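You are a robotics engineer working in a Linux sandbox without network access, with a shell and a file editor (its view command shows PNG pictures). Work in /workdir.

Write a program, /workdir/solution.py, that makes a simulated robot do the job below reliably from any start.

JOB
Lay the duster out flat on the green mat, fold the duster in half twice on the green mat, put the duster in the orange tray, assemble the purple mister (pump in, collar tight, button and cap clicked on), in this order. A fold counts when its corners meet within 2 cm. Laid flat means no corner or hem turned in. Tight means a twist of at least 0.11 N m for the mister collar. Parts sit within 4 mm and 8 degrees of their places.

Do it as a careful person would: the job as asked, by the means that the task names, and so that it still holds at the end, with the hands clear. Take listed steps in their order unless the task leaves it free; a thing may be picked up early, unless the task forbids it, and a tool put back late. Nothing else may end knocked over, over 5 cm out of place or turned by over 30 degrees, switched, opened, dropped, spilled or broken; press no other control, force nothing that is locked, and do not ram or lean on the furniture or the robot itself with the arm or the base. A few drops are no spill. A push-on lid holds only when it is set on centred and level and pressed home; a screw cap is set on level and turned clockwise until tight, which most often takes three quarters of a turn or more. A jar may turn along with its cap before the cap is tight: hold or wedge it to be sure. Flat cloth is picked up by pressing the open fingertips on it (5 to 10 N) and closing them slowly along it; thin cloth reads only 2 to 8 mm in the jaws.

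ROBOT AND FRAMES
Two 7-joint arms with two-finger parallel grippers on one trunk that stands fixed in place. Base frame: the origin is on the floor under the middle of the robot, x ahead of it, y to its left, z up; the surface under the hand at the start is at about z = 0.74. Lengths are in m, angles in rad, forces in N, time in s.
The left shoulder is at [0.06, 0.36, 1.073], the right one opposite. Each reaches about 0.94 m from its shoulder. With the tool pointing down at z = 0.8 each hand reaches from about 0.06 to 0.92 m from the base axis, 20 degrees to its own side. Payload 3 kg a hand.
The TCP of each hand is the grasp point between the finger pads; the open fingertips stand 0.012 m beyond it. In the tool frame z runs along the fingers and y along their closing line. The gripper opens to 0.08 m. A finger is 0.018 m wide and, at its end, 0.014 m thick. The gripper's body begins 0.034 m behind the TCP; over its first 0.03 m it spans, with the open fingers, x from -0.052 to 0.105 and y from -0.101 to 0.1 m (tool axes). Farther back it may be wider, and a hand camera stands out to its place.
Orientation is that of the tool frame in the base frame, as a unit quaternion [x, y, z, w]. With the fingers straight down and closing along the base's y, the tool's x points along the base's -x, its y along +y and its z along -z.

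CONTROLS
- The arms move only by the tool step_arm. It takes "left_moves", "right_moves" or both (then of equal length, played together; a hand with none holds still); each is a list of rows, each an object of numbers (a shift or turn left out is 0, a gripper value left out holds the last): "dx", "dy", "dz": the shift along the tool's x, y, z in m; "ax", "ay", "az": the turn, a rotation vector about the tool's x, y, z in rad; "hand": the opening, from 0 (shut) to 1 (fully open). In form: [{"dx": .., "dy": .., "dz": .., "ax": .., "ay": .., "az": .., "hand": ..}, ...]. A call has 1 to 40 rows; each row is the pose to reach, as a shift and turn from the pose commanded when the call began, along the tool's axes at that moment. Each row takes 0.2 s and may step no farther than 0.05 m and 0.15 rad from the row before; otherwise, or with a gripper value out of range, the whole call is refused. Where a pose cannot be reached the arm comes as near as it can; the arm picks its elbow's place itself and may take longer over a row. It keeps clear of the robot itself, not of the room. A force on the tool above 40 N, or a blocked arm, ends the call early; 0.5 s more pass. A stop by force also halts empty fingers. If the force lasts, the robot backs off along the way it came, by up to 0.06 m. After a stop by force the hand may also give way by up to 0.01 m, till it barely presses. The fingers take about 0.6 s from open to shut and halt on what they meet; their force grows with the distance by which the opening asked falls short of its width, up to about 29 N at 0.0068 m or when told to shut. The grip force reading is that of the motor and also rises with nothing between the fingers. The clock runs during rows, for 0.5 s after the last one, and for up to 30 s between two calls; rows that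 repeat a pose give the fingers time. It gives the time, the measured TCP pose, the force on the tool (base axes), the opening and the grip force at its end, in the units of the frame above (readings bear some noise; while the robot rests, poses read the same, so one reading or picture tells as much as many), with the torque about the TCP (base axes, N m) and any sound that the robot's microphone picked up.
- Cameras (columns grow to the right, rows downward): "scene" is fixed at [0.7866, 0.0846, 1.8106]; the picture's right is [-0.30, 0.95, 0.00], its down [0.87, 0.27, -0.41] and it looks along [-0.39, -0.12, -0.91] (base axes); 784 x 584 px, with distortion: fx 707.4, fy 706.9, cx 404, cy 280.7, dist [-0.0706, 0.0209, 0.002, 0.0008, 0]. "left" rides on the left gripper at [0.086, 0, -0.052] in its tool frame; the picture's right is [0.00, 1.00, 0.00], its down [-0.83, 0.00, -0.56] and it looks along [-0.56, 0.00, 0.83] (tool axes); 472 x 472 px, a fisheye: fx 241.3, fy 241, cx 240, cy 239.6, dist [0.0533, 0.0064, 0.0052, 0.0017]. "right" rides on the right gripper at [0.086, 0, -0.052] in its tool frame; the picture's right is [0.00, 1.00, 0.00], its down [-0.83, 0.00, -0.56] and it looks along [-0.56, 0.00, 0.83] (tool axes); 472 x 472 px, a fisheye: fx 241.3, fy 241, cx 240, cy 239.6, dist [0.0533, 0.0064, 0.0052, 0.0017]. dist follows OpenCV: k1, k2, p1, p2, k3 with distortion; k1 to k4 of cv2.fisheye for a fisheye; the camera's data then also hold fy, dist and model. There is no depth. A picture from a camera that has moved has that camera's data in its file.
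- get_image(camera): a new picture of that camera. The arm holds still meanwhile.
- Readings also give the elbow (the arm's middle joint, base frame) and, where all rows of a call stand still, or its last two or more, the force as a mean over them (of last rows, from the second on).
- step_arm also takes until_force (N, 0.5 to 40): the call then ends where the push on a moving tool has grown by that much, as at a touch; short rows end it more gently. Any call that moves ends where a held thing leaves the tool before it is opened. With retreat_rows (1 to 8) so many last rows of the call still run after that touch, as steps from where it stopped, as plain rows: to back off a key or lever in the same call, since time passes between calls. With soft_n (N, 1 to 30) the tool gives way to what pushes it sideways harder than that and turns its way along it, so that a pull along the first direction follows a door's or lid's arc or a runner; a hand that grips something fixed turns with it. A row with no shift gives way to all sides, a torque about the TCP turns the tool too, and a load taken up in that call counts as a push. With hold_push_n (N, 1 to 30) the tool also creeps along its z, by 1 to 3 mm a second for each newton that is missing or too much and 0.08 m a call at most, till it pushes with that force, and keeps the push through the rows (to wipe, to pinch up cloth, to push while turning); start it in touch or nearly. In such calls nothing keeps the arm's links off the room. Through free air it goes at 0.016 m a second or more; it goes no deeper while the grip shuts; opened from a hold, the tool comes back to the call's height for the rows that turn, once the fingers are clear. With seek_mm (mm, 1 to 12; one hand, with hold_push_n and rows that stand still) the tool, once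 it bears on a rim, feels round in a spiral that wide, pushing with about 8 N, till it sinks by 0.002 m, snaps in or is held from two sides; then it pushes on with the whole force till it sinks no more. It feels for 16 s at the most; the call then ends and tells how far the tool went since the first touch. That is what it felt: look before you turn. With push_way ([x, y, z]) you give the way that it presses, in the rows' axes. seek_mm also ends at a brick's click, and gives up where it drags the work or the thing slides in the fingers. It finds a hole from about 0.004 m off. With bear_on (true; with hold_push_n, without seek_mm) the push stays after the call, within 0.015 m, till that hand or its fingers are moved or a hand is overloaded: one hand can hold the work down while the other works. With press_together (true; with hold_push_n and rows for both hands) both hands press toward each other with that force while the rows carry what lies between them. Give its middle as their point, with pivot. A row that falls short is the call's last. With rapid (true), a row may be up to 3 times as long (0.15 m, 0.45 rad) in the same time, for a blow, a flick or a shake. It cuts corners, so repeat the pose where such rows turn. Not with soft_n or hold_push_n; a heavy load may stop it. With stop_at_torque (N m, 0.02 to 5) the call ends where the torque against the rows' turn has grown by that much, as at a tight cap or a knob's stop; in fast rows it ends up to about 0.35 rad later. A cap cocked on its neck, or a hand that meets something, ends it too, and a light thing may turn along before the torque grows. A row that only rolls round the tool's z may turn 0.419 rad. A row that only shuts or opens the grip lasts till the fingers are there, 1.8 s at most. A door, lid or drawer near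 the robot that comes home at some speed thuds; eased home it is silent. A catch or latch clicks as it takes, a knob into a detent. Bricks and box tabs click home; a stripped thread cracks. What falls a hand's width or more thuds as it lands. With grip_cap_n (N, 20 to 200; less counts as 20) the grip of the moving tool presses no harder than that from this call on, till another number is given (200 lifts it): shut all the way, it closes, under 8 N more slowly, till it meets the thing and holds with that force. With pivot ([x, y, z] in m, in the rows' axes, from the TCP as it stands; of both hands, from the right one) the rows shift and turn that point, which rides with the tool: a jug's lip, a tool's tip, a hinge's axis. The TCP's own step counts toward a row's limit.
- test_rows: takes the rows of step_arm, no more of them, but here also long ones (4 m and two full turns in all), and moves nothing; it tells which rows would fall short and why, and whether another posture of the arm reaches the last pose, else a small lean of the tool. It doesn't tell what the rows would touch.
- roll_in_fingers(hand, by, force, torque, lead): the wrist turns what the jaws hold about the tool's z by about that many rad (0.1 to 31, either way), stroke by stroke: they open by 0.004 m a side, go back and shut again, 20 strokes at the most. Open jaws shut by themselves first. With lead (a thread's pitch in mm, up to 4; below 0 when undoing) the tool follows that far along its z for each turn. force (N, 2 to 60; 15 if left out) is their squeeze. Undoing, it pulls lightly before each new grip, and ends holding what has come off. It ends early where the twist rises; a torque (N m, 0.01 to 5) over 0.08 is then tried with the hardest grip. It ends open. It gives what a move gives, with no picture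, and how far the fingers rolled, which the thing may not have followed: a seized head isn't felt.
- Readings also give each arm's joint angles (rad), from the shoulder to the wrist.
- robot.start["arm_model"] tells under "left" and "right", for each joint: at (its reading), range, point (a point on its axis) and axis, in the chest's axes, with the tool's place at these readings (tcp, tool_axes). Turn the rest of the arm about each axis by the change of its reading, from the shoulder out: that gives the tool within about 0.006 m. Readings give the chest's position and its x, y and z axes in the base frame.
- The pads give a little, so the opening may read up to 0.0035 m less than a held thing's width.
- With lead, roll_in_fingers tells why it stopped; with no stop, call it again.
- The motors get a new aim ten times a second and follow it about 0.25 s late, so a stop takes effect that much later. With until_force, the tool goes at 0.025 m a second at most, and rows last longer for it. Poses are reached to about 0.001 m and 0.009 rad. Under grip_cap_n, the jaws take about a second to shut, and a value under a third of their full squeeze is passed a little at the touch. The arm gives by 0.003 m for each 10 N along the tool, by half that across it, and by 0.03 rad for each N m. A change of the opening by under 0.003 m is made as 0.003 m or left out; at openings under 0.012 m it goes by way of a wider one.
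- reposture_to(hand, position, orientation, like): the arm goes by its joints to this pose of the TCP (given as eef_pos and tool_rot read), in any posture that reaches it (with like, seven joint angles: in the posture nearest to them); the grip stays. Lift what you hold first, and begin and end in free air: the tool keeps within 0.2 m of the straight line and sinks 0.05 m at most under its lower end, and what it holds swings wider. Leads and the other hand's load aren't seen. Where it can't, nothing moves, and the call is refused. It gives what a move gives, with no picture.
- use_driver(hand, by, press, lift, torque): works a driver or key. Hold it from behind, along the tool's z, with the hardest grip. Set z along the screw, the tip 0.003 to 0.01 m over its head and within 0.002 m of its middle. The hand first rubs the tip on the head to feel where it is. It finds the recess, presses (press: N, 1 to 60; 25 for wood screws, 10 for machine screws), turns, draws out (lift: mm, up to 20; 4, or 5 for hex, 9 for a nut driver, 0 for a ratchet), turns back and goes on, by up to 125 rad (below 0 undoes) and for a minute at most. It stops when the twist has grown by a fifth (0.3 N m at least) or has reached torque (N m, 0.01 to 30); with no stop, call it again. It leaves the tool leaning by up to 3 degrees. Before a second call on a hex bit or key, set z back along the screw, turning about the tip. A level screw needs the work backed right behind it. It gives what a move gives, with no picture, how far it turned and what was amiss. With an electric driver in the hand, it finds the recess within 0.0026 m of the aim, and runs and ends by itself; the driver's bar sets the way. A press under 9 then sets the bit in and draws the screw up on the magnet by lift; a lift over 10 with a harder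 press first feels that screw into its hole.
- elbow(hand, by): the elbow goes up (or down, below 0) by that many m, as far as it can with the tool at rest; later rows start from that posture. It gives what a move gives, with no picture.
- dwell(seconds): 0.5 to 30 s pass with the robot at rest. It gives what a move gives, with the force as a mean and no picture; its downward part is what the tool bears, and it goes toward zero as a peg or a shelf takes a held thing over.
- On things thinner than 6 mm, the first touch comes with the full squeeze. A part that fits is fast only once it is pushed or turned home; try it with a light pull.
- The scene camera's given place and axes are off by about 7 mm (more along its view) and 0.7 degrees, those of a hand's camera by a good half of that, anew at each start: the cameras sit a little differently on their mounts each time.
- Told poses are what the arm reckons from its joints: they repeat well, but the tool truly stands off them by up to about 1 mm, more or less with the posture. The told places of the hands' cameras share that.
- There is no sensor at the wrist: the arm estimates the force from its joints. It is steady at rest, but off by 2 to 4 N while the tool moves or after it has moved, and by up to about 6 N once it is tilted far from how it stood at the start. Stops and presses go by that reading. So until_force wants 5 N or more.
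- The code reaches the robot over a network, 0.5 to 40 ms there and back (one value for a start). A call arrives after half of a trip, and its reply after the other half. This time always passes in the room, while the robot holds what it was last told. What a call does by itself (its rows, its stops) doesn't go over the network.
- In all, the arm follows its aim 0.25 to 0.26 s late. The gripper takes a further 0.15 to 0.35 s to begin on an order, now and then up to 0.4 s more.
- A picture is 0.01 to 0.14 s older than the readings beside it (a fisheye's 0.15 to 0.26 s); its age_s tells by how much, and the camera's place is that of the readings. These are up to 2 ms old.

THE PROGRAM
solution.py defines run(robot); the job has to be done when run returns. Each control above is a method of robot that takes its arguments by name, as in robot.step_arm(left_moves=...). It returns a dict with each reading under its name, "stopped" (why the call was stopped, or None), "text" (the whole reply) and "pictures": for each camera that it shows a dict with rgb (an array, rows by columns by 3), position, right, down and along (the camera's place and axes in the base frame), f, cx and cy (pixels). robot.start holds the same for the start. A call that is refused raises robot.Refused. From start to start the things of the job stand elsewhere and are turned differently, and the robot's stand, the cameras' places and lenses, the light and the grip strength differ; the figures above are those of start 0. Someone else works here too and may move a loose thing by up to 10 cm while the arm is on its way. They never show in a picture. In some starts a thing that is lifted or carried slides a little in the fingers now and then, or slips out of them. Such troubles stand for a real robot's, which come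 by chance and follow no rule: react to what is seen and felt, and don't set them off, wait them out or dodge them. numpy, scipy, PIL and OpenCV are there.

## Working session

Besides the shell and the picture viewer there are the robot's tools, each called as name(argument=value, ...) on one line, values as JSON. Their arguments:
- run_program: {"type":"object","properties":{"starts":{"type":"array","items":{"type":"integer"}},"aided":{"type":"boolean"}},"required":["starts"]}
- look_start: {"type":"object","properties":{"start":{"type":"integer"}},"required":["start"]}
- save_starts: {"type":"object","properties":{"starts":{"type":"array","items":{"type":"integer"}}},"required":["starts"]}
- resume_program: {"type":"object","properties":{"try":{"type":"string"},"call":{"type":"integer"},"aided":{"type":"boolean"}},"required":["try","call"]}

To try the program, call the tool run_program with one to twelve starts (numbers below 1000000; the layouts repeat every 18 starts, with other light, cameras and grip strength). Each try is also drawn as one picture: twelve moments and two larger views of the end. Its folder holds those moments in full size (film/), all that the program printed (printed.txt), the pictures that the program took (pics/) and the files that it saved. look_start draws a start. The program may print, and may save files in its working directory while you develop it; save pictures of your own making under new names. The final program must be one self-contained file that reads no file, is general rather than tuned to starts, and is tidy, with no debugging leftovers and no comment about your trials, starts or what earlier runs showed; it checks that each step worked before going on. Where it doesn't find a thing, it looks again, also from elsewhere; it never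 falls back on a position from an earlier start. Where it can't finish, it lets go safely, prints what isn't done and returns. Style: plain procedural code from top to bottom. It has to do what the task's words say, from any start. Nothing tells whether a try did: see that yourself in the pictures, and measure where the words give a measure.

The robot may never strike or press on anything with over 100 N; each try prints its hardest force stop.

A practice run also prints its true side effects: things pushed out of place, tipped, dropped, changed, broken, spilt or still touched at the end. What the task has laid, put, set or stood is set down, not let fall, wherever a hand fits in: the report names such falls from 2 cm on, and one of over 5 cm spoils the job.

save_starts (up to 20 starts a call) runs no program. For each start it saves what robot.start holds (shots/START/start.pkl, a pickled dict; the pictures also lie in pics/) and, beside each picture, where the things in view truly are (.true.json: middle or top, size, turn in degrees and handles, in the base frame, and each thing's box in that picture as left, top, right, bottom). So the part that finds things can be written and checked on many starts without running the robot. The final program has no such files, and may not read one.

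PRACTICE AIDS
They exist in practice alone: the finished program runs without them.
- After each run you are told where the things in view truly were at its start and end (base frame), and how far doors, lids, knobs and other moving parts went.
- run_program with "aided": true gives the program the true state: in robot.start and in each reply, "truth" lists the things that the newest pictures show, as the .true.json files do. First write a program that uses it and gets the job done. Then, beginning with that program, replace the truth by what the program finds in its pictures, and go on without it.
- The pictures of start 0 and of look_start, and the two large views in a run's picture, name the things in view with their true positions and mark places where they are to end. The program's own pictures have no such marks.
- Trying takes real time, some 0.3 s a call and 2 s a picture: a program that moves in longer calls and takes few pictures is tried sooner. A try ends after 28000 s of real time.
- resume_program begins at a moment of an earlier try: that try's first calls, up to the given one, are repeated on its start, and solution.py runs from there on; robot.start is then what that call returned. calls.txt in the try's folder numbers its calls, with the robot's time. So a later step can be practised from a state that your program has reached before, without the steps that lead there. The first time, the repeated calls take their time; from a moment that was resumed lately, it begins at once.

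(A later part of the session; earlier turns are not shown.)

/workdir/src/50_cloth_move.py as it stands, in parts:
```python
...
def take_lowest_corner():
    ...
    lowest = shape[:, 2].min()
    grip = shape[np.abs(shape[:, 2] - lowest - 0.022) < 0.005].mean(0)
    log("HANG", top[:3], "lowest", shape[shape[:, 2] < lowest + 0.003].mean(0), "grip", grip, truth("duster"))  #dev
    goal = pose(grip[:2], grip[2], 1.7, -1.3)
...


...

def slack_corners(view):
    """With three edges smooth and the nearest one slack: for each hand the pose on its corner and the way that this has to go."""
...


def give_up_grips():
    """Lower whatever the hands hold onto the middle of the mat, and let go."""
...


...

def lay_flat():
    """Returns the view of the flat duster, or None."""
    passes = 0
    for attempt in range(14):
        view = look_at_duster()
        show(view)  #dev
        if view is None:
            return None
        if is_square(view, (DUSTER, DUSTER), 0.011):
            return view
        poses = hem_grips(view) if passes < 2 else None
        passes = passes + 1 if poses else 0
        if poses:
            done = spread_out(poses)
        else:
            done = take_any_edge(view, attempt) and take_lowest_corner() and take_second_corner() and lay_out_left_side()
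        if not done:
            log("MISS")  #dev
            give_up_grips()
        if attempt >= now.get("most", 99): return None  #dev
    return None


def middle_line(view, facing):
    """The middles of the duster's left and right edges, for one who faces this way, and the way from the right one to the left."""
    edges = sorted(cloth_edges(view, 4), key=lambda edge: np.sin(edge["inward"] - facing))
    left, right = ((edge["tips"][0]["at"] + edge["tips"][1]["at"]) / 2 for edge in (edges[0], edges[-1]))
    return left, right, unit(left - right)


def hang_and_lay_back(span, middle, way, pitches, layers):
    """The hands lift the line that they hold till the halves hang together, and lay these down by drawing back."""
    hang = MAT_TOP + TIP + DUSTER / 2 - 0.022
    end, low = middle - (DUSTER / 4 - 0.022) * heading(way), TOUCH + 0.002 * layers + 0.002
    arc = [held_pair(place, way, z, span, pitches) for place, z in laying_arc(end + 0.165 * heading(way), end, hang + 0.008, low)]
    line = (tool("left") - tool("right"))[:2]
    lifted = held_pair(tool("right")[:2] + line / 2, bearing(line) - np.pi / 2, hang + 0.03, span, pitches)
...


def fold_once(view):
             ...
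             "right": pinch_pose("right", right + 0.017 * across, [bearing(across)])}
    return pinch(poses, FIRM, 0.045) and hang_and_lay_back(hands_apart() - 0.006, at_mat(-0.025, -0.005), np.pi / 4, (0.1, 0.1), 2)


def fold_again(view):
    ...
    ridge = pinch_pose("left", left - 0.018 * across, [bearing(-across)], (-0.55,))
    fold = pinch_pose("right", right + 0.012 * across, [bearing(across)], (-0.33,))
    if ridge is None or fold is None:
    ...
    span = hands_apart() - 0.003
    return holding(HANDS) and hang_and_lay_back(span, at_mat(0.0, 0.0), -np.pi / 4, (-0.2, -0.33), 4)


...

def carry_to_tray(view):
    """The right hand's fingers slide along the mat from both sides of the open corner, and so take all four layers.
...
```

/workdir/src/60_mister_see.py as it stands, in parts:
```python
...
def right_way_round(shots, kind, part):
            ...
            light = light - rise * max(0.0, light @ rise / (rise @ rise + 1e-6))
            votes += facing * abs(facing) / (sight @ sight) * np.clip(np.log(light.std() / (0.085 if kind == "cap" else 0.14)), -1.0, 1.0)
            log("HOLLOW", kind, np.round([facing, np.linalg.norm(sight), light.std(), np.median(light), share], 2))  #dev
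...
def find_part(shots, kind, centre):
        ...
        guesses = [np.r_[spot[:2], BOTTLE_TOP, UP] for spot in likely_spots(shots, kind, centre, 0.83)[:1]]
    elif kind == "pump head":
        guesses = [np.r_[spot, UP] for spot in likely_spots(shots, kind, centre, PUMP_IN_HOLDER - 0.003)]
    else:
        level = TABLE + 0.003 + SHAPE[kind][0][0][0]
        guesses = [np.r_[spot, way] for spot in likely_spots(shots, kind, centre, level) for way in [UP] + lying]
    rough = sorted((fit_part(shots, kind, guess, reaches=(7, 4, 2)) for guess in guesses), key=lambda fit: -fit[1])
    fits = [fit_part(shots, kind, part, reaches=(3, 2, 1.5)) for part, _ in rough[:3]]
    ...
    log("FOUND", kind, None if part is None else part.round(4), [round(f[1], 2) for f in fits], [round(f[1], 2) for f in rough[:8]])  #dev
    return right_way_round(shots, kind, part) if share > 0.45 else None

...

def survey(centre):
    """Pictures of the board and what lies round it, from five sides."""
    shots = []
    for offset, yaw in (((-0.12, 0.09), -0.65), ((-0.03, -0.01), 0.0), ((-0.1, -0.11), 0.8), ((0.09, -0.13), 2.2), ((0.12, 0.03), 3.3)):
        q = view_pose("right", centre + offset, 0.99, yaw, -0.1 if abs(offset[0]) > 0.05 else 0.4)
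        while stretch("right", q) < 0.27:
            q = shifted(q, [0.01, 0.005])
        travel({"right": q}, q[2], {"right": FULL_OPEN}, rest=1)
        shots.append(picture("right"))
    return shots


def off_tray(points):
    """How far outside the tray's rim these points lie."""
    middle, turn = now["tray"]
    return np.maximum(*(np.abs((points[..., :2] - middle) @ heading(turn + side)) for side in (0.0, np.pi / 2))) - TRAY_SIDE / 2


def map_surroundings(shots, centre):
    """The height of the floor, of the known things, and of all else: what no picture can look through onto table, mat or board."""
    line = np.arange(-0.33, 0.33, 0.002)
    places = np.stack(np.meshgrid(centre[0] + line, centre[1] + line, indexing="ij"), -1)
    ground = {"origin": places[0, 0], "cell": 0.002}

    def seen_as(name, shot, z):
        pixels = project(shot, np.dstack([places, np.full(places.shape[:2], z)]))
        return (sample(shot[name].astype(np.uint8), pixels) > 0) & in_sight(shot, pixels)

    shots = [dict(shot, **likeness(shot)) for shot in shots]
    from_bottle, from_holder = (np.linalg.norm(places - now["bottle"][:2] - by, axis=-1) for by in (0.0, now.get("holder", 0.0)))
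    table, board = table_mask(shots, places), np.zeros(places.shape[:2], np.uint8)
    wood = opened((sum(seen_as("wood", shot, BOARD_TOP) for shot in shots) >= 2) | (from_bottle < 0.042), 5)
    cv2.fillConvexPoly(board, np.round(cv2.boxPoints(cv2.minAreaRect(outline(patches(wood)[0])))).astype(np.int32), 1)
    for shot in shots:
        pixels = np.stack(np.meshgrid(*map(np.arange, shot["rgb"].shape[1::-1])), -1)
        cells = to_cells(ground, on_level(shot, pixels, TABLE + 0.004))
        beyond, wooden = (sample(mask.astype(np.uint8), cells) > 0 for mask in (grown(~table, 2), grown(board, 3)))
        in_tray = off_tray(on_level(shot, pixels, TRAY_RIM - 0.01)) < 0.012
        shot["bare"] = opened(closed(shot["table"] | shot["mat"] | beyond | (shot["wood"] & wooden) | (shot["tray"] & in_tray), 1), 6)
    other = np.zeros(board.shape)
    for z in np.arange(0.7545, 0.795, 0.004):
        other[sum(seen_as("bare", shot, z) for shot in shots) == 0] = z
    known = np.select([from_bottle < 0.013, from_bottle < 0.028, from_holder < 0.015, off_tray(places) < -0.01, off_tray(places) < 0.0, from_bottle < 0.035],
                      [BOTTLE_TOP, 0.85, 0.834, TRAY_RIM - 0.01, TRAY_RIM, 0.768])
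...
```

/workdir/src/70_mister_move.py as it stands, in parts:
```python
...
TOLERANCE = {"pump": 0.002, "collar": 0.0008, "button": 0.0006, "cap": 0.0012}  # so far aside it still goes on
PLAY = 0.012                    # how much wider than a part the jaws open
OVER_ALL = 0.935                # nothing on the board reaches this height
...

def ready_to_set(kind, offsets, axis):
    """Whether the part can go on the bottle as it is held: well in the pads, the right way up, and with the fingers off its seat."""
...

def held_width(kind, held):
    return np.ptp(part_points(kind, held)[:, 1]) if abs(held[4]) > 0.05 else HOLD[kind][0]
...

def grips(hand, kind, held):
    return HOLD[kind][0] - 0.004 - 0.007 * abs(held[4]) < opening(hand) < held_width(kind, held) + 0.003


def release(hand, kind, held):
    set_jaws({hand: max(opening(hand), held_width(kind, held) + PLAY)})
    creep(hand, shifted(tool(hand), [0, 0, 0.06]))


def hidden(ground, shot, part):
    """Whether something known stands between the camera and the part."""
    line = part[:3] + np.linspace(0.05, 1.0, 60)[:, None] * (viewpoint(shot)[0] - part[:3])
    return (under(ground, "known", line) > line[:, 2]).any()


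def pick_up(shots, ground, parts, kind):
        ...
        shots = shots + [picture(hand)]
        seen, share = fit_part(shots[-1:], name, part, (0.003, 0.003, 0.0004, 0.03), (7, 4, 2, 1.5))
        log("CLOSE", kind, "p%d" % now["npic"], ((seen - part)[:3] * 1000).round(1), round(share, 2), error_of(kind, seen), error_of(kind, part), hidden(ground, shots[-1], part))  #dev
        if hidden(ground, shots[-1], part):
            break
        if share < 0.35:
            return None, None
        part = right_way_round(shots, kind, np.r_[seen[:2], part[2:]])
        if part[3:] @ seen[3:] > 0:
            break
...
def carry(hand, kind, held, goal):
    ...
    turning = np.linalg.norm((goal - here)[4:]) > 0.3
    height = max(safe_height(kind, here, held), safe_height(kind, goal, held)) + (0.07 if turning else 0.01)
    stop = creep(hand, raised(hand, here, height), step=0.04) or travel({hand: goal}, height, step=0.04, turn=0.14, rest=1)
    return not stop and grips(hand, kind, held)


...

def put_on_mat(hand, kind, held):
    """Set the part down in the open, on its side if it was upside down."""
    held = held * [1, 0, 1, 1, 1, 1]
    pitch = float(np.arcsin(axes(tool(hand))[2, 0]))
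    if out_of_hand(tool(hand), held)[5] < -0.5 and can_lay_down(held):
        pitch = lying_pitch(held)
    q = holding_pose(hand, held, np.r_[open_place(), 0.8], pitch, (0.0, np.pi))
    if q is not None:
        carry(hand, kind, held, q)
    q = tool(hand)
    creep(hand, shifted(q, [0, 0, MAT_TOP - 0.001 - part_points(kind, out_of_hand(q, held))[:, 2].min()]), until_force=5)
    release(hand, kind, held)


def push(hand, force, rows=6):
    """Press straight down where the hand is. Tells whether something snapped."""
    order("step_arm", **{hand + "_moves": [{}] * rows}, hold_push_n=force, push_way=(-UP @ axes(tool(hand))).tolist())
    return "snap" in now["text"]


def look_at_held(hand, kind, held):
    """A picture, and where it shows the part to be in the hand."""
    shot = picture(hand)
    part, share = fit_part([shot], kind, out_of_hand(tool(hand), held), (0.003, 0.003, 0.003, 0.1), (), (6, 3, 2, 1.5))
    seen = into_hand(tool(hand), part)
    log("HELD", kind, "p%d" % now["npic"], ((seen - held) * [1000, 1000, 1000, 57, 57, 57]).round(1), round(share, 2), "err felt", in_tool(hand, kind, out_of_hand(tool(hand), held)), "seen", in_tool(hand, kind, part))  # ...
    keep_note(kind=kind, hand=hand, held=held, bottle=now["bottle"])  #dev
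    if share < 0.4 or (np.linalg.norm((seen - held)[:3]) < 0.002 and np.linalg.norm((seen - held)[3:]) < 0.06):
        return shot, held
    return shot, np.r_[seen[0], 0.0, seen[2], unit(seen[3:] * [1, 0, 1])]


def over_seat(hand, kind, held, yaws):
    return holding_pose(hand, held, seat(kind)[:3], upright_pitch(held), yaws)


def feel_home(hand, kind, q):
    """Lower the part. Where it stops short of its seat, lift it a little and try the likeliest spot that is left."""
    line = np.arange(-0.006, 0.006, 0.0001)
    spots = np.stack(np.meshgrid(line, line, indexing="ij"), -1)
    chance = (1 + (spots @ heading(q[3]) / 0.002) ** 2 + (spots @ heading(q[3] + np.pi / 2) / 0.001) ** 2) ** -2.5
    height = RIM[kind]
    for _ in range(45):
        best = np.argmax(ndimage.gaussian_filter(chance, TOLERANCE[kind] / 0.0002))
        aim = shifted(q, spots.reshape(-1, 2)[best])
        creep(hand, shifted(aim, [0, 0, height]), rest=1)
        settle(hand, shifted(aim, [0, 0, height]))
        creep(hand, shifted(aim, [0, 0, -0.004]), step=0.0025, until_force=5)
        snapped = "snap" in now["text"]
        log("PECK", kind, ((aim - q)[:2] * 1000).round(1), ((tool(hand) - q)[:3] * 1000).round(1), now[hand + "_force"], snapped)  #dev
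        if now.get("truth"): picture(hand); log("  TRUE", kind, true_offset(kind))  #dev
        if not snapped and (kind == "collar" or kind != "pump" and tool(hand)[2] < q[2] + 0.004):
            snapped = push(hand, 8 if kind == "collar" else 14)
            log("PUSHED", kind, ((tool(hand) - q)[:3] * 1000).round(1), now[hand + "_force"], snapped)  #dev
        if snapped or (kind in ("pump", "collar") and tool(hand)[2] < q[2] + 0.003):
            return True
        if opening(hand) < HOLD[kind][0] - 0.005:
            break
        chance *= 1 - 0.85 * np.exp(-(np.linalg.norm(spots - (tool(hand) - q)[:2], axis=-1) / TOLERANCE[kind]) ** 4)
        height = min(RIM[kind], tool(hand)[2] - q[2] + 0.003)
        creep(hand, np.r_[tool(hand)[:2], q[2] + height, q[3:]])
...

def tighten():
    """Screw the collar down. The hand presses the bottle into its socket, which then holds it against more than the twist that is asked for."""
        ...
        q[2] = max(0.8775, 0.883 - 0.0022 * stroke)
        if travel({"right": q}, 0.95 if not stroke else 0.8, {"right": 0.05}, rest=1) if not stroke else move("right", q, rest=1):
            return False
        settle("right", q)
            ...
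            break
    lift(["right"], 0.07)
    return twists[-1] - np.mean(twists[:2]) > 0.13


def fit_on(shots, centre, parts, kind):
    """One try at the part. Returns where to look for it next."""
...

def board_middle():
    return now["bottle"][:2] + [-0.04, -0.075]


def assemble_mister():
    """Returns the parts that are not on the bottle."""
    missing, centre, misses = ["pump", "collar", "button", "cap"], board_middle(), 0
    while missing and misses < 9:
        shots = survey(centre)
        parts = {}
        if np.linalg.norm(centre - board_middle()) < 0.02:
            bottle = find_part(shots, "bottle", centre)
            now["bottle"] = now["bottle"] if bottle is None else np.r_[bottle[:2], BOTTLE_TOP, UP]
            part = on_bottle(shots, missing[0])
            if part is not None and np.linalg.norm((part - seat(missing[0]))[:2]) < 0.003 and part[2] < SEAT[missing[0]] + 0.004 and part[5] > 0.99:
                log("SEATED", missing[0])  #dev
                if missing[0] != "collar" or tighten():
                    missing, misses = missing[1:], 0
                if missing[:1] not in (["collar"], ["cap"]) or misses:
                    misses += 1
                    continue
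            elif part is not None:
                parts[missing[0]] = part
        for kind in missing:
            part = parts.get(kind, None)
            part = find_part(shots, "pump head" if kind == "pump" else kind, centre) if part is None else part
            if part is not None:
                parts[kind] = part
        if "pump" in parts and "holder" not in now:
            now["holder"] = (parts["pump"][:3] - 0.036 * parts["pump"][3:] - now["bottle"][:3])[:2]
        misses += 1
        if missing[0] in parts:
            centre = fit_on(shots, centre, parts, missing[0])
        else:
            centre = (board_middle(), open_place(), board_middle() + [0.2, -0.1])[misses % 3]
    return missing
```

```bash
cd /workdir && sed -i 's/(0.085 if kind == "cap" else 0.14)/(0.065 if kind == "cap" else 0.14)/' src/60_mister_see.py && cat > dev/t20.py <<'EOF'
exec(open('/workdir/dev/off.py').read()); exec(open('/workdir/dev/mh.py').read())
import re
def log(*a): pass
for run in sys.argv[1:]:
    L=open(f'runs/{run}/log.txt').read().split('\n')
    for i,l in enumerate(L):
        if l.startswith('CLOSE') and L[i-1].startswith('#') and float(l.split(']')[1].split()[0])>0.6:
            kind=l.split()[1]; n=int(re.search(r' p(\d+)',l).group(1))
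            j=[k for k in range(i) if L[k].startswith('FOUND')][-1]; m=int([re.search(r'p(\d+)',x).group(1) for x in L[:j] if ' image ' in x][-1])
            shots=[load(run,k) for k in range(m-4,m+1)]; name='pump head' if kind=='pump' else kind
            part=find_part(shots,name,shots[1]['position'][:2])
            if part is None or part[2]>0.88: continue
            t=truth(NAME[kind]); fl=t['foot_top_z'][0]
            ground={'floor':np.full((2,2),min((0.74,0.743,0.748),key=lambda z:abs(z-fl))),'origin':np.zeros(2),'cell':1.0}
            part=come_to_rest(shots,ground,kind,part); p=load(run,n); q=p['tool']
            H=np.array([[np.cos(q[3]),np.sin(q[3]),0],[-np.sin(q[3]),np.cos(q[3]),0],[0,0,1]])
            out=[(H@error_of(kind,fit_part([p],name,part,(0.003,0.003,0.0004,0.03),r,f)[0])).round(1) for r,f in (((7,4,2,1.5),()),((7,4,2),(2,1.5)))]
            print(run[9:],kind,n,'pitch %.2f'%np.arcsin(axes(q)[2,0]),'survey',(H@error_of(kind,part)).round(1),'close',*out)
EOF
python3 dev/t20.py 048_start0 048_start2 048_start6 048_start13
```

```text
0 pump 18 pitch 0.00 survey [ 3.2 -2.1 -0.3] close [ 3.5 -2.6 -0.2] [ 3.2 -1.6 -0.2]
0 collar 28 pitch -0.00 survey [ 1.2 -0.1  0. ] close [ 1.6 -0.   0.3] [1.8 0.  0.2]
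0 button 46 pitch -0.10 survey [1.9 1.3 0.2] close [0.5 1.3 0.2] [0.5 0.4 0.2]
0 cap 58 pitch 0.10 survey [-1.3 -0.5  0.8] close [-0.9 -1.8  0.6] [-1.7 -2.   0.8]
0 cap 65 pitch 0.69 survey [0.2 0.1 0. ] close [ 0.4 -0.6  0. ] [ 0.1 -0.5 -0.1]
0 cap 76 pitch -0.11 survey [-328.   -15.8 -121.3] close [-328.   -15.8 -121.3] [-328.   -15.8 -121.3]
2 pump 18 pitch 0.00 survey [ 1.4 -0.4 -1.1] close [ 2.9 -0.1 -1. ] [ 2.7  0.7 -1. ]
6 pump 18 pitch 0.00 survey [ 0.4 -2.   0.1] close [ 2.7 -1.9  0.3] [ 1.8 -1.4  0.2]
6 collar 28 pitch -0.20 survey [0.6 0.2 0.5] close [1.  0.8 0.7] [1.  0.8 0.7]
6 button 51 pitch -0.40 survey [-1.3  0.2  0.6] close [-1.4  0.   0.6] [-0.9  0.   0.6]
6 cap 62 pitch -0.60 survey [-0.5 -1.3  1.5] close [-1.7  1.   0.8] [-2.   0.3  1.1]
6 cap 69 pitch 0.00 survey [-0.5 -0.  -0.8] close [ 1.  -0.5 -0.7] [ 1.  -0.5 -0.8]
6 cap 76 pitch -0.00 survey [ 0.  -1.2 -1.2] close [ 1.7 -0.9 -1. ] [ 1.7 -1.  -1.2]
6 cap 83 pitch 0.70 survey [-0.6 -0.1 -0.9] close [ 0.4 -0.7 -0.9] [ 0.2 -0.7 -0.9]
6 cap 90 pitch -0.00 survey [-0.7 -0.3 -0.3] close [ 0.4 -0.5 -0.1] [ 0.4 -0.5 -0.2]
6 cap 97 pitch 0.70 survey [-0.6 -0.2 -0.3] close [ 0.8 -1.  -0.2] [ 0.6 -1.  -0.3]
13 pump 18 pitch 0.00 survey [0.1 1.7 2.5] close [ 2.3 -0.2  2.6] [2.2 0.7 2.6]
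13 collar 29 pitch 0.00 survey [0.  0.7 1.3] close [0.9 1.  1.4] [0.6 0.9 1.4]
13 button 52 pitch 0.00 survey [-0.3  0.5  1.8] close [0.5 1.8 1.8] [0.6 2.1 1.8]
13 button 53 pitch 0.70 survey [0.5 0.3 1.8] close [3.2 0.7 1.8] [3.4 1.2 1.8]
13 button 107 pitch -0.40 survey [-0.2 -0.1  1.4] close [1.6 1.5 1.3] [1.5 1.5 1.4]
13 button 114 pitch 0.70 survey [0.4 0.5 1.6] close [3.4 0.  1.5] [3.9 1.2 1.5]
13 button 122 pitch -0.00 survey [0.1 0.5 1.1] close [1.6 1.5 1. ] [1.6 1.6 1.1]
13 cap 143 pitch 0.69 survey [-0.2  2.1  1.8] close [1.6 2.  1.8] [1.  1.8 1.8]
```

```bash
cd /workdir && python3 - <<'EOF'
p='src/60_mister_see.py'; s=open(p).read()
a=s.index('def survey(centre):'); b=s.index('def off_tray(')
s=s[:a]+'''def survey(centre):
    """Pictures of a spot and what lies round it, from five sides."""
    shots = []
    for offset, yaw in (((-0.12, 0.09), -0.65), ((-0.03, -0.01), 0.0), ((-0.1, -0.11), 0.8), ((0.09, -0.13), 2.2), ((0.12, 0.03), 3.3)):
        height, pitch = (0.995, -0.1) if abs(offset[0]) > 0.05 else (1.035, 0.4)
        q = view_pose("right", centre + offset, height, yaw, pitch)
        while stretch("right", q) < 0.27:
            q = shifted(q, [0.01, 0.005])
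        travel({"right": q}, 0.99, {"right": FULL_OPEN}, rest=1)
        shots.append(picture("right"))
    return shots


'''+s[b:]
s=s.replace('''    elif kind == "pump head":
        guesses = [np.r_[spot, UP] for spot in likely_spots(shots, kind, centre, PUMP_IN_HOLDER - 0.003)]
''','''    elif kind == "pump head":
        guesses = [np.r_[spot, UP] for spot in likely_spots(shots, kind, centre, PUMP_IN_HOLDER - 0.003)]
    elif kind == "pump":
        ways = [np.r_[heading(angle), 0.09] for angle in np.arange(0.0, 2 * np.pi, np.pi / 8)]
        guesses = [np.r_[spot + 0.007 * way, way] for spot in likely_spots(shots, kind, centre, TABLE + 0.014) for way in ways]
''')
s=s.replace("return right_way_round(shots, kind, part) if share > 0.45 else None","return right_way_round(shots, kind, part) if share > 0.5 else None")
open(p,'w').write(s)

p='src/70_mister_move.py'; s=open(p).read()
a=s.index('def ready_to_set('); b=s.index('def held_width(')
s=s[:a]+'''def ready_to_set(kind, offsets, axis, slack=0.0):
    """Whether the part can go on the bottle as it is held: well in the pads, the right way up, and with the fingers off its seat."""
    reach = min(0.0, TIP * axis[2]) - 0.0095 * abs(axis[0]) - offsets @ axis
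    fit = (reach > HOLD[kind][3] - slack) & (pad_contact(kind, offsets, axis, slack - 0.001) > 0.006 - slack)
    return fit & (np.abs(offsets[..., 1]) < 0.002) & (abs(axis[1]) < 0.05) & (axis[2] < -0.6 + 40 * slack)


'''+s[b:]
a=s.index('def grips('); b=s.index('def hidden(')
s=s[:a]+'''def grips(hand, kind, held):
    return HOLD[kind][0] - 0.004 - 0.007 * abs(held[4]) < opening(hand) < held_width(kind, held) + 0.003


def has_something(hand):
    return opening(hand) > 0.0015


def release(hand, kind, held):
    set_jaws({hand: max(opening(hand), held_width(kind, held) + PLAY)})
    creep(hand, shifted(tool(hand), [0, 0, 0.05]), leaned_to_reach(hand, shifted(tool(hand), [0, 0, 0.14])), step=0.04)


'''+s[b:]
s=s.replace('''        seen, share = fit_part(shots[-1:], name, part, (0.003, 0.003, 0.0004, 0.03), (7, 4, 2, 1.5))
''','''        seen, share = fit_part(shots[-1:], name, part, (0.003, 0.003, 0.0004, 0.03), (7, 4, 2), (2, 1.5))
''')
s=s.replace('''        if share < 0.35:
            return None, None
        part = right_way_round(shots, kind, np.r_[seen[:2], part[2:]])
''','''        if share < 0.35 or np.linalg.norm((seen - part)[:2]) > 0.006:
            return None, None
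        part = right_way_round(shots, kind, np.r_[(seen[:2] + part[:2]) / 2, part[2:]])
''')
s=s.replace('''+ (0.07 if turning else 0.01)''','''+ (0.08 if turning else 0.04)''').replace('''    return not stop and grips(hand, kind, held)
''','''    return not stop and has_something(hand)
''')
a=s.index('def put_on_mat('); b=s.index('def push(')
s=s[:a]+'''def put_on_mat(hand, kind, held):
    """Set the part down in the open: upright if the hand can do that, else on its side and with its closed end to the left."""
    held = held * [1, 0, 1, 1, 1, 1]
    pitch = np.clip(upright_pitch(held), -0.42, 0.8)
    if kind == "pump" or abs(upright_pitch(held) - pitch) > 0.15:
        pitch = lying_pitch(held) if can_lay_down(held) else np.clip(np.arcsin(axes(tool(hand))[2, 0]), -0.42, 0.8)
    pitch = 0.0 if abs(held[4]) > 0.9 else pitch
    way = np.pi / 2 - bearing(axes(pose([0, 0], 0, 0, pitch)) @ held[3:])
    for turns in ([0.0], [-0.6, 0.6], [-1.2, 1.2], [-2.0, 2.0, np.pi]):
        q = holding_pose(hand, held, np.r_[open_place(), 0.81], pitch, way + np.array(turns))
        if q is not None:
            carry(hand, kind, held, q)
            break
    q = tool(hand)
    creep(hand, shifted(q, [0, 0, MAT_TOP - 0.001 - part_points(kind, out_of_hand(q, held))[:, 2].min()]), until_force=5)
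    release(hand, kind, held)


'''+s[b:]
a=s.index('def look_at_held('); b=s.index('def tighten(')
s=s[:a]+'''def look_at_held(hand, kind, held):
    """A picture, and where it shows the upright part to be."""
    shot, felt = picture(hand), out_of_hand(tool(hand), held)
    part, share = fit_part([shot], kind, felt, (0.0012, 0.0012, 0.005, 0.08 if kind == "pump" else 0.02), (10, 6, 3), (2, 1.5))
    log("HELD", kind, "p%d" % now["npic"], ((into_hand(tool(hand), part) - held) * [1000, 1000, 1000, 57, 57, 57]).round(1), round(share, 2), "err felt", in_tool(hand, kind, felt), "seen", in_tool(hand, kind, part), opening(hand))  #dev
    keep_note(kind=kind, hand=hand, held=held, bottle=now["bottle"])  #dev
    return shot, part


def feel_home(hand, kind, q):
    """Lower the part. Where it stops short of its seat, lift it a little and try the likeliest spot that is left."""
    line = np.arange(-0.007, 0.007, 0.0001)
    spots = np.stack(np.meshgrid(line, line, indexing="ij"), -1)
    spread = 0.002 + 0.0015 * np.linalg.norm(q[4:])
    chance = (1 + (spots @ heading(q[3]) / spread) ** 2 + (spots @ heading(q[3] + np.pi / 2) / 0.0008) ** 2) ** -2.5
    height = RIM[kind]
    for _ in range(32 if kind == "button" else 12):
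        best = np.argmax(ndimage.gaussian_filter(chance, TOLERANCE[kind] / 0.0002))
        aim = shifted(q, spots.reshape(-1, 2)[best])
        settle(hand, shifted(aim, [0, 0, height]))
        creep(hand, shifted(aim, [0, 0, -0.005]), step=0.003, until_force=5)
        snapped = "snap" in now["text"]
        log("PECK", kind, ((aim - q)[:2] * 1000).round(1), ((tool(hand) - q)[:3] * 1000).round(1), snapped)  #dev
        if not snapped and kind != "pump" and tool(hand)[2] < q[2] + {"collar": 0.014, "button": 0.005, "cap": 0.0055}[kind]:
            snapped = push(hand, 8 if kind == "collar" else 15)
            log("PUSHED", kind, ((tool(hand) - q)[:3] * 1000).round(1), now[hand + "_force"], snapped)  #dev
        if snapped or (kind in ("pump", "collar") and tool(hand)[2] < q[2] + 0.004):
            return True
        if not has_something(hand) or (kind == "cap" and tool(hand)[2] > q[2] + 0.025):
            break
        chance *= 1 - 0.85 * np.exp(-(np.linalg.norm(spots - (tool(hand) - q)[:2], axis=-1) / TOLERANCE[kind]) ** 4)
        height = min(RIM[kind], tool(hand)[2] - q[2] + 0.003)
        creep(hand, np.r_[tool(hand)[:2], q[2] + height, q[3:]])
    return False


def set_on(hand, kind, held):
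    """Bring the part over the bottle, aim by the hand's camera, and lower it to its seat.
    Returns whether it got there, and how it is held."""
    above = 0.135 if kind == "pump" else RIM[kind] + 0.04
    yaws = np.arange(0.0, 2 * np.pi, np.pi / 8)
    for _ in range(3):
        q = holding_pose(hand, held, seat(kind)[:3], upright_pitch(held), yaws)
        if q is None or not carry(hand, kind, held, shifted(q, [0, 0, above])):
            return False, held
        first, part = look_at_held(hand, kind, held)
        seen = into_hand(tool(hand), part)
        if np.linalg.norm((seen - held)[[0, 2]]) < 0.004 and abs(upright_pitch(seen) - upright_pitch(held)) < 0.035:
            break
        held, yaws = np.r_[seen[0], 0.0, seen[2], unit(seen[3:] * [1, 0, 1])], [q[3]]
    creep(hand, shifted(q, [0, 0, RIM[kind]]), rest=1, until_force=6)
    if not has_something(hand) or tool(hand)[2] > q[2] + RIM[kind] + 0.012:
        return False, held
    second, part = look_at_held(hand, kind, held)
    name, z = ("bottle", BOTTLE_TOP) if kind in ("pump", "collar") else ("collar on", COLLAR_TIGHT)
    target, share = fit_part([first, second], name, np.r_[now["bottle"][:2], z, UP], (0.0015, 0.0015, 0.0006, 0.003), (8, 4, 2), (2, 1.5))
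    log("AIM", kind, q.round(3), ((target - now["bottle"])[:2] * 1000).round(1), round(share, 2), error_of(name, target), "survey", error_of("bottle", now["bottle"]))  #dev
    slid = part[2] - out_of_hand(tool(hand), held)[2]
    return feel_home(hand, kind, np.r_[(tool(hand)[:3] + target[:3] - part[:3])[:2], q[2] - slid * (abs(slid) > 0.003), q[3:]]), held


def press_home(kind):
    """Shut fingertips press the button or the cap down. Tells whether it snapped on."""
    top = seat(kind)[2] + SHAPE[kind][0][-1][1] + TIP
    q = holding_pose("right", np.zeros(6), np.r_[now["bottle"][:2], top], 0.0, [0.0, 0.8, 1.6])
    if travel({"right": shifted(q, [0, 0, 0.02])}, 1.0, {"right": 0.0}, rest=3):
        return False
    creep("right", shifted(q, [0, 0, -0.002]), step=0.003, until_force=6)
    snapped = "snap" in now["text"] or push("right", 18)
    lift(["right"])
    return snapped


'''+s[b:]
s=s.replace('''        if travel({"right": q}, 0.95 if not stroke else 0.8, {"right": 0.05}, rest=1) if not stroke else move("right", q, rest=1):
''','''        if move("right", q, rest=1) if stroke else travel({"right": q}, 0.98, {"right": 0.05}, step=0.04, rest=1):
''').replace('''    lift(["right"], 0.07)
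    return twists''','''    lift(["right"], 0.11)
    return twists''')
a=s.index('def fit_on(')
s=s[:a]+'''def board_middle():
    return now["bottle"][:2] + [-0.04, -0.075]


def sits(shots, kind):
    part = on_bottle(shots, kind)
    return part is not None and np.linalg.norm((part - seat(kind))[:2]) < 0.0035 and part[2] < SEAT[kind] + 0.0045 and part[5] > 0.99


def find_parts(shots, centre, kinds):
    """Where these parts are, as far as they are to be seen."""
    parts = {}
    for kind in kinds:
        for name in ("pump head", "pump") if kind == "pump" else (kind,):
            part = None if kind in parts else find_part(shots, name, centre)
            if part is not None and np.linalg.norm((part - now["bottle"])[:2]) > 0.03:
                parts[kind] = part
    return parts


def try_part(shots, centre, parts, kind):
    """One try at putting the part on. Returns where to look next, and whether the part was felt to go home."""
    ground = map_surroundings(shots, centre)
    parts = {name: come_to_rest(shots, ground, name, part) for name, part in parts.items()}
    parts.update({name: seat(name) for name in SEAT if SEQUENCE.index(name) < SEQUENCE.index(kind)})
    hand, held = pick_up(shots, ground, parts, kind)
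    if hand is None:
        return centre, False
    home, held = set_on(hand, kind, held) if ready_to_set(kind, held[:3], held[3:], 0.002) else (False, held)
    if home:
        release(hand, kind, held)
        return board_middle(), True
    if has_something(hand):
        put_on_mat(hand, kind, held)
        return open_place(), False
    lost = tool(hand)[:2]
    release(hand, kind, held)
    return lost, False


def put_on(kind, shots):
    """Find the part and put it on the bottle, beginning with these pictures of the board. Returns pictures that show it in its seat, or None."""
    centre, elsewhere = board_middle(), []
    for _ in range(10):
        parts = find_parts(shots, centre, SEQUENCE[SEQUENCE.index(kind):])
        if kind == "pump" and kind in parts and "holder" not in now:
            now["holder"] = (parts[kind][:3] - 0.036 * parts[kind][3:] - now["bottle"][:3])[:2]
        if kind in parts:
            (centre, home), elsewhere = try_part(shots, centre, parts, kind), []
        else:
            elsewhere = elsewhere or [board_middle(), open_place(), board_middle() + [0.2, 0.0], board_middle() + [0.05, -0.2], at_mat(0.0, 0.12)]
            centre, home = elsewhere.pop(0), False
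        make_way_for("right")
        shots = survey(centre)
        if np.linalg.norm(centre - now["bottle"][:2]) < 0.15:
            find_bottle(shots, centre)
            if kind in ("button", "cap") and not home and on_bottle(shots, kind) is not None:
                home, shots = press_home(kind), survey(centre)
            if sits(shots, kind) and (home or kind in ("pump", "collar")):
                return shots
            part = on_bottle(shots, kind)
            if part is not None and (home or kind == "collar"):
                return shots
    return None


def find_bottle(shots, centre):
    bottle = find_part(shots, "bottle", centre)
    if bottle is not None:
        now["bottle"] = np.r_[bottle[:2], BOTTLE_TOP, UP]


def assemble_mister():
    """Returns what isn't done, or None."""
    make_way_for("right")
    shots = survey(board_middle())
    find_bottle(shots, board_middle())
    for kind in SEQUENCE:
        shots = put_on(kind, shots)
        if shots is None:
            return "the mister's " + kind + " is not on"
        if kind == "collar":
            tight = tighten()
            shots = survey(board_middle())
            find_bottle(shots, board_middle())
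            collar = on_bottle(shots, kind)
            if not tight or collar is None or collar[2] > COLLAR_TIGHT + 0.0035:
                return "the mister's collar is not tight"
    return None
'''
s=s.replace('''PLAY = 0.012 ''','''SEQUENCE = ("pump", "collar", "button", "cap")
PLAY = 0.012 ''')
open(p,'w').write(s)
EOF
cat > dev/t21.py <<'EOF'
exec(open('/workdir/dev/off.py').read()); exec(open('/workdir/dev/mh.py').read())
run='048_start2'
for n0 in (21,26,32):
    shots=[load(run,n) for n in range(n0,n0+5)]; t0=time.time()
    part=find_part(shots,'pump',shots[1]['position'][:2]); print(truth('mister pump'),part is not None and error_of('pump',part),time.time()-t0)
for run in ('048_start0','048_start13'):
    shots=[load(run,n) for n in range(23,28)]; find_part(shots,'pump',shots[1]['position'][:2])
EOF
python3 dev/t21.py
```

```text
FOUND pump [0.5496 0.0008 0.7551 0.9959 0.0927 0.0882] [0.97, 0.97, 0.97] [0.97, 0.97, 0.97, 0.86, 0.85, 0.85, 0.74, 0.72]
{'name': 'mister pump', 'centre': [0.498, -0.005, 0.751], 'size': [0.024, 0.024, 0.138], 'yaw': -95.0, 'tilt': 85, 'foot_top_z': [0.729, 0.774]} [-0.2  1.  -0.5] 5.445906400680542
FOUND pump [0.5512 0.0041 0.7574 0.9944 0.1215 0.0666] [0.74, 0.75, 0.74] [0.76, 0.75, 0.74, 0.61, 0.61, 0.57, 0.52, 0.48]
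{'name': 'mister pump', 'centre': [0.498, -0.005, 0.751], 'size': [0.024, 0.024, 0.138], 'yaw': -95.0, 'tilt': 85, 'foot_top_z': [0.729, 0.774]} [1.5 2.8 2.9] 5.360673666000366
FOUND pump [0.5515 0.0044 0.7573 0.9969 0.0728 0.0944] [0.76, 0.76, 0.76] [0.76, 0.76, 0.76, 0.73, 0.65, 0.62, 0.57, 0.56]
{'name': 'mister pump', 'centre': [0.498, -0.005, 0.751], 'size': [0.024, 0.024, 0.138], 'yaw': -95.0, 'tilt': 85, 'foot_top_z': [0.729, 0.774]} [1.7 5.6 1.4] 5.258865833282471
FOUND pump [ 0.4552 -0.552   0.753  -0.074   0.9955  0.1081] [0.33, 0.38, 0.33] [0.39, 0.33, 0.32, 0.27, 0.25, 0.25, 0.24, 0.24]
FOUND pump [ 0.5399  0.228   0.7504 -0.2869 -0.9137  0.3015] [0.6, 0.18, 0.39] [0.47, 0.37, 0.36, 0.33, 0.31, 0.3, 0.24, 0.21]
```

```bash
cd /workdir && python3 - <<'EOF'
p='src/70_mister_move.py'; s=open(p).read()
a=s.index('def sits('); b=s.index('def find_parts(')
s=s[:a]+s[b:]
a=s.index('def put_on(kind')
s=s[:a]+'''def look_round(centre):
    """A survey. Near the bottle, it also tells anew where that stands."""
    make_way_for("right")
    shots = survey(centre)
    bottle = find_part(shots, "bottle", centre) if np.linalg.norm(centre - now["bottle"][:2]) < 0.15 else None
    if bottle is not None:
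        now["bottle"] = np.r_[bottle[:2], BOTTLE_TOP, UP]
    return shots


def put_on(kind, shots):
    """Find the part and put it on the bottle, beginning with these pictures of the board. Returns pictures that show it there, or None."""
    centre, home, elsewhere = board_middle(), False, []
    for _ in range(12):
        seated = np.linalg.norm(centre - board_middle()) < 0.02 and on_bottle(shots, kind) is not None
        if seated and (home or kind in ("pump", "collar")):
            return shots
        parts = {} if seated else find_parts(shots, centre, SEQUENCE[SEQUENCE.index(kind):])
        if kind == "pump" and kind in parts and "holder" not in now:
            now["holder"] = (parts[kind][:3] - 0.036 * parts[kind][3:] - now["bottle"][:3])[:2]
        if seated:
            home = press_home(kind)
        elif kind not in parts and home:
            return shots
        elif kind not in parts:
            elsewhere = elsewhere or [board_middle(), open_place(), board_middle() + [0.2, 0.0], board_middle() + [0.05, -0.2], at_mat(0.0, 0.12)]
            centre = elsewhere.pop(0)
        elif np.linalg.norm(parts[kind][:2] - centre) > 0.16:
            centre = parts[kind][:2]
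        else:
            (centre, home), elsewhere = try_part(shots, centre, parts, kind), []
        shots = look_round(centre)
    return None


def assemble_mister():
    """Returns what isn't done, or None."""
    shots = look_round(board_middle())
    for kind in SEQUENCE:
        shots = put_on(kind, shots)
        if shots is None:
            return "the mister's " + kind + " is not on"
        for tries_left in (1, 0) if kind == "collar" else ():
            twisted, shots = tighten(), look_round(board_middle())
            collar = on_bottle(shots, kind)
            if twisted and collar is not None and collar[2] < COLLAR_TIGHT + 0.004:
                break
            if not tries_left:
                return "the mister's collar is not tight"
    return None
'''
open(p,'w').write(s)

p='src/50_cloth_move.py'; s=open(p).read()
s=s.replace('''    shots = []
    for yaw in (0.6, 2.1, 1.35):''','''    if not holding(["left"]):
        return False
    shots = []
    for yaw in (0.6, 2.1, 1.35):''')
s=s.replace('''    grip = shape[np.abs(shape[:, 2] - lowest - 0.022) < 0.005].mean(0)
''','''    tip = shape[shape[:, 2] < lowest + 0.003]
    tip = tip[np.argmin(np.linalg.norm(tip - tip.mean(0), axis=1))]
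    grip = shape[(np.abs(shape[:, 2] - lowest - 0.022) < 0.005) & (np.linalg.norm(shape - tip, axis=1) < 0.045)].mean(0)
''')
a=s.index('def slack_corners('); b=s.index('def give_up_grips(')
s=s[:a]+'''def slack_places(view):
    """With three edges smooth and the nearest one slack: for each hand a pose on its corner and the way that this has to go.
    With the corners in their places, the same for one hand and the spot where a hem bows in the most."""
    edges = cloth_edges(view, 4)
    if len(edges) < 4:
        return {}
    number = int(np.argmin([abs(edge["inward"]) for edge in edges]))
    hem, right_side, far, left_side = edges[number:] + edges[:number]
    if min(edge["length"] for edge in edges) < DUSTER - 0.1 or far["length"] < DUSTER - 0.02:
        return {}
    inward = -heading(far["inward"])
    places, needs = {}, []
    for hand, tip, side in zip(HANDS, hem["tips"], (left_side, right_side)):
        along = heading(bearing(inward) - SIDE[hand] * np.pi / 2)
        short = np.maximum([DUSTER - side["length"], (DUSTER - hem["length"]) / 2], 0.0)
        needs += [short[0], 2 * short[1]]
        places[hand] = (corner_pose(hand, tip["end"], along, inward, (0.009, 0.011)), -(short[0] + 0.004) * inward - (short[1] + 0.007) * along)
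    if max(needs) < 0.011:
        bows = [((edge["tips"][0]["edge"] - edge["tips"][0]["at"]) @ heading(edge["inward"]), edge) for edge in edges]
        bow, edge = max(bows, key=lambda one: one[0].max())
        spot, inward = edge["tips"][0]["edge"][np.argmax(bow)], heading(edge["inward"])
        hand = "left" if spot[1] > now["mat"][1] - 0.05 else "right"
        yaws = edge["inward"] + np.array([1, -1]) * np.pi / 2
        places = {hand: (pinch_pose(hand, spot + 0.011 * inward, yaws), -(bow.max() + 0.004) * inward)}
    return {hand: place for hand, place in places.items() if place[0] is not None}


'''+s[b:]
a=s.index('def lay_flat('); b=s.index('def middle_line(')
s=s[:a]+'''def lay_flat():
    """Returns the view of the flat duster, or None."""
    passes, tugs, hangings = 0, 0, 0
    while hangings < now.get("most", 12):
        view = look_at_duster()
        show(view)  #dev
        if view is None:
            return None
        if is_square(view, (DUSTER, DUSTER), 0.011):
            return view
        places = slack_places(view) if tugs < 4 else {}
        poses = hem_grips(view) if passes < 2 else None
        if places:
            tug(places)
            tugs, done = tugs + 1, True
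        elif poses:
            passes, tugs, done = passes + 1, 0, spread_out(poses)
        else:
            done = take_any_edge(view, hangings) and take_lowest_corner() and take_second_corner() and lay_out_left_side()
            passes, tugs, hangings = 0, 0, hangings + 1
        if not done:
            log("MISS")  #dev
            give_up_grips()
    return None


'''+s[b:]
s=s.replace('''def hang_and_lay_back(span, middle, way, pitches, layers):
    """The hands lift the line that they hold till the halves hang together, and lay these down by drawing back."""
    hang = MAT_TOP + TIP + DUSTER / 2 - 0.022
    end, low = middle - (DUSTER / 4 - 0.022) * heading(way), TOUCH + 0.002 * layers + 0.002
    arc = [held_pair(place, way, z, span, pitches) for place, z in laying_arc(end + 0.165 * heading(way), end, hang + 0.008, low)]
''','''def hang_and_lay(span, middle, way, draw, pitches, layers):
    """The hands lift the line that they hold till the halves hang together. Facing this way, they lay these down by drawing that way."""
    hang = MAT_TOP + TIP + DUSTER / 2 - 0.022
    end, low = middle + (DUSTER / 4 - 0.022) * heading(draw), TOUCH + 0.002 * layers + 0.002
    arc = [held_pair(place, way, z, span, pitches) for place, z in laying_arc(end - 0.165 * heading(draw), end, hang + 0.008, low)]
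''')
s=s.replace('hang_and_lay_back(hands_apart() - 0.006, at_mat(-0.025, -0.005), np.pi / 4, (0.1, 0.1), 2)','hang_and_lay(hands_apart() - 0.006, at_mat(-0.025, -0.005), np.pi / 4, -0.75 * np.pi, (0.1, 0.1), 2)')
s=s.replace('''    return holding(HANDS) and hang_and_lay_back(span, at_mat(0.0, 0.0), -np.pi / 4, (-0.2, -0.33), 4)
''','''    middle = at_mat(np.clip(now["tray"][0][0] - now["mat"][0] - 0.17, -0.03, 0.05), -0.02)
    way = bearing(now["tray"][0] - middle) + np.pi / 4
    return holding(HANDS) and hang_and_lay(span, middle, way, way, (-0.2, -0.33), 4)
''').replace("fold = pinch_pose(\"right\", right + 0.012 * across","fold = pinch_pose(\"right\", right + 0.008 * across")
a=s.index('def carry_to_tray(')
s=s[:a]+'''def off_tray(points):
    """How far outside the tray's rim these points lie."""
    middle, turn = now["tray"]
    return np.maximum(*(np.abs((points[..., :2] - middle) @ heading(turn + side)) for side in (0.0, np.pi / 2))) - TRAY_SIDE / 2


def draw_into_tray(view):
    """Hung from one hand, the folded duster would collapse. So the right hand takes the corner where all layers join,
    and draws the duster low over the tray's rim and on to its far corner."""
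    middle, turn = now["tray"]
    tips = [edge["tips"][0] for edge in cloth_edges(view, 4)]
    tip = min(tips, key=lambda tip: np.linalg.norm(tip["at"] - middle))
    inward = bearing(np.mean([one["at"] for one in tips], 0) - tip["at"])
    q = pinch_pose("right", tip["end"] + 0.017 * heading(inward), [inward], (0.0, 0.1, 0.2))
    travel({"left": parking("left")})
    if not pinch({"right": q}, FIRM, 0.066):
        return False
    if now.get("peek"): picture("right")  #dev
    diagonal = turn + np.pi / 4 + wrap(4 * (inward - turn - np.pi / 4)) / -4 + wrap(inward + np.pi - turn - np.pi / 4)
    way = unit(middle - q[:2]) + heading(diagonal)
    bend, end = middle - 0.05 * unit(middle - q[:2]), middle + 0.088 * unit(way)
    line = np.r_[np.linspace(q[:2], bend, 14)[1:], np.linspace(bend, end, 8)[1:]]
    heights = np.interp(-off_tray(line), [-0.07, -0.03, 0.035, 0.07], [0.766, 0.798, 0.798, 0.774])
    heights[-7:] = np.minimum.accumulate(heights[-7:])
    steps = [unwound("right", leaned_to_reach("right", pose(place, z, inward))) for place, z in zip(line, heights)]
    for part in (steps[:10], steps[10:15], steps[15:]) if now.get("peek") else (steps,):  #dev
        stop = creep("right", *part); log("DRAWN", stop, opening("right"), truth("duster")); picture("right")  #dev
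    done = not stop and holding(["right"])
    let_go(["right"], 0.024)
    return done
'''
open(p,'w').write(s)
p='src/60_mister_see.py'; s=open(p).read()
a=s.index('def off_tray('); b=s.index('def map_surroundings(')
s=s[:a]+s[b:]
open(p,'w').write(s)
EOF
cat dev/show.py; cat dev/e19.py | head -30
```

```text
def show(v,tag='flat?'):
    if v is None: log('LOOK',now['npic'],tag,'call',now['calls'],'t',now['time'],0); return
    log('LOOK',now['npic'],tag,'call',now['calls'],'t',now['time'],round(cloth_area(v)/0.09,3),[(int(e['length']*1000),int(e['stray']*1000)) for e in cloth_edges(v)],truth('duster'))
def gaps(way):
    c=np.array(truth('duster')['own_corners']); m=c.mean(0)
    return 'along',((c-m)[:,:2]@heading(way)*1000).round(),'across',((c-m)[:,:2]@heading(way+np.pi/2)*1000).round(),'max',round(1000*max(np.linalg.norm(a-b) for a in c for b in c))
def run(robot):
    begin(robot); restore('026_start6',5); now['bottle']=at_mat(-0.085,-0.256); now['peek']=1
    v=look_at_duster(); show(v,'fold1')
    if not fold_again(v):
        log('MISS fold2'); give_up_grips(); show(look_at_duster()); return
    v=look_at_duster(); show(v,'fold2'); log('GAPS',*gaps(-np.pi/4))
    if not carry_to_tray(v): log('MISS carry')
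    t=truth('duster tray')['top']
    p=look_from('right',view_pose('right',t,1.0,0.0,0.4,0.03)); log('TRAY',now['npic'],*gaps(0),truth('duster'))
```

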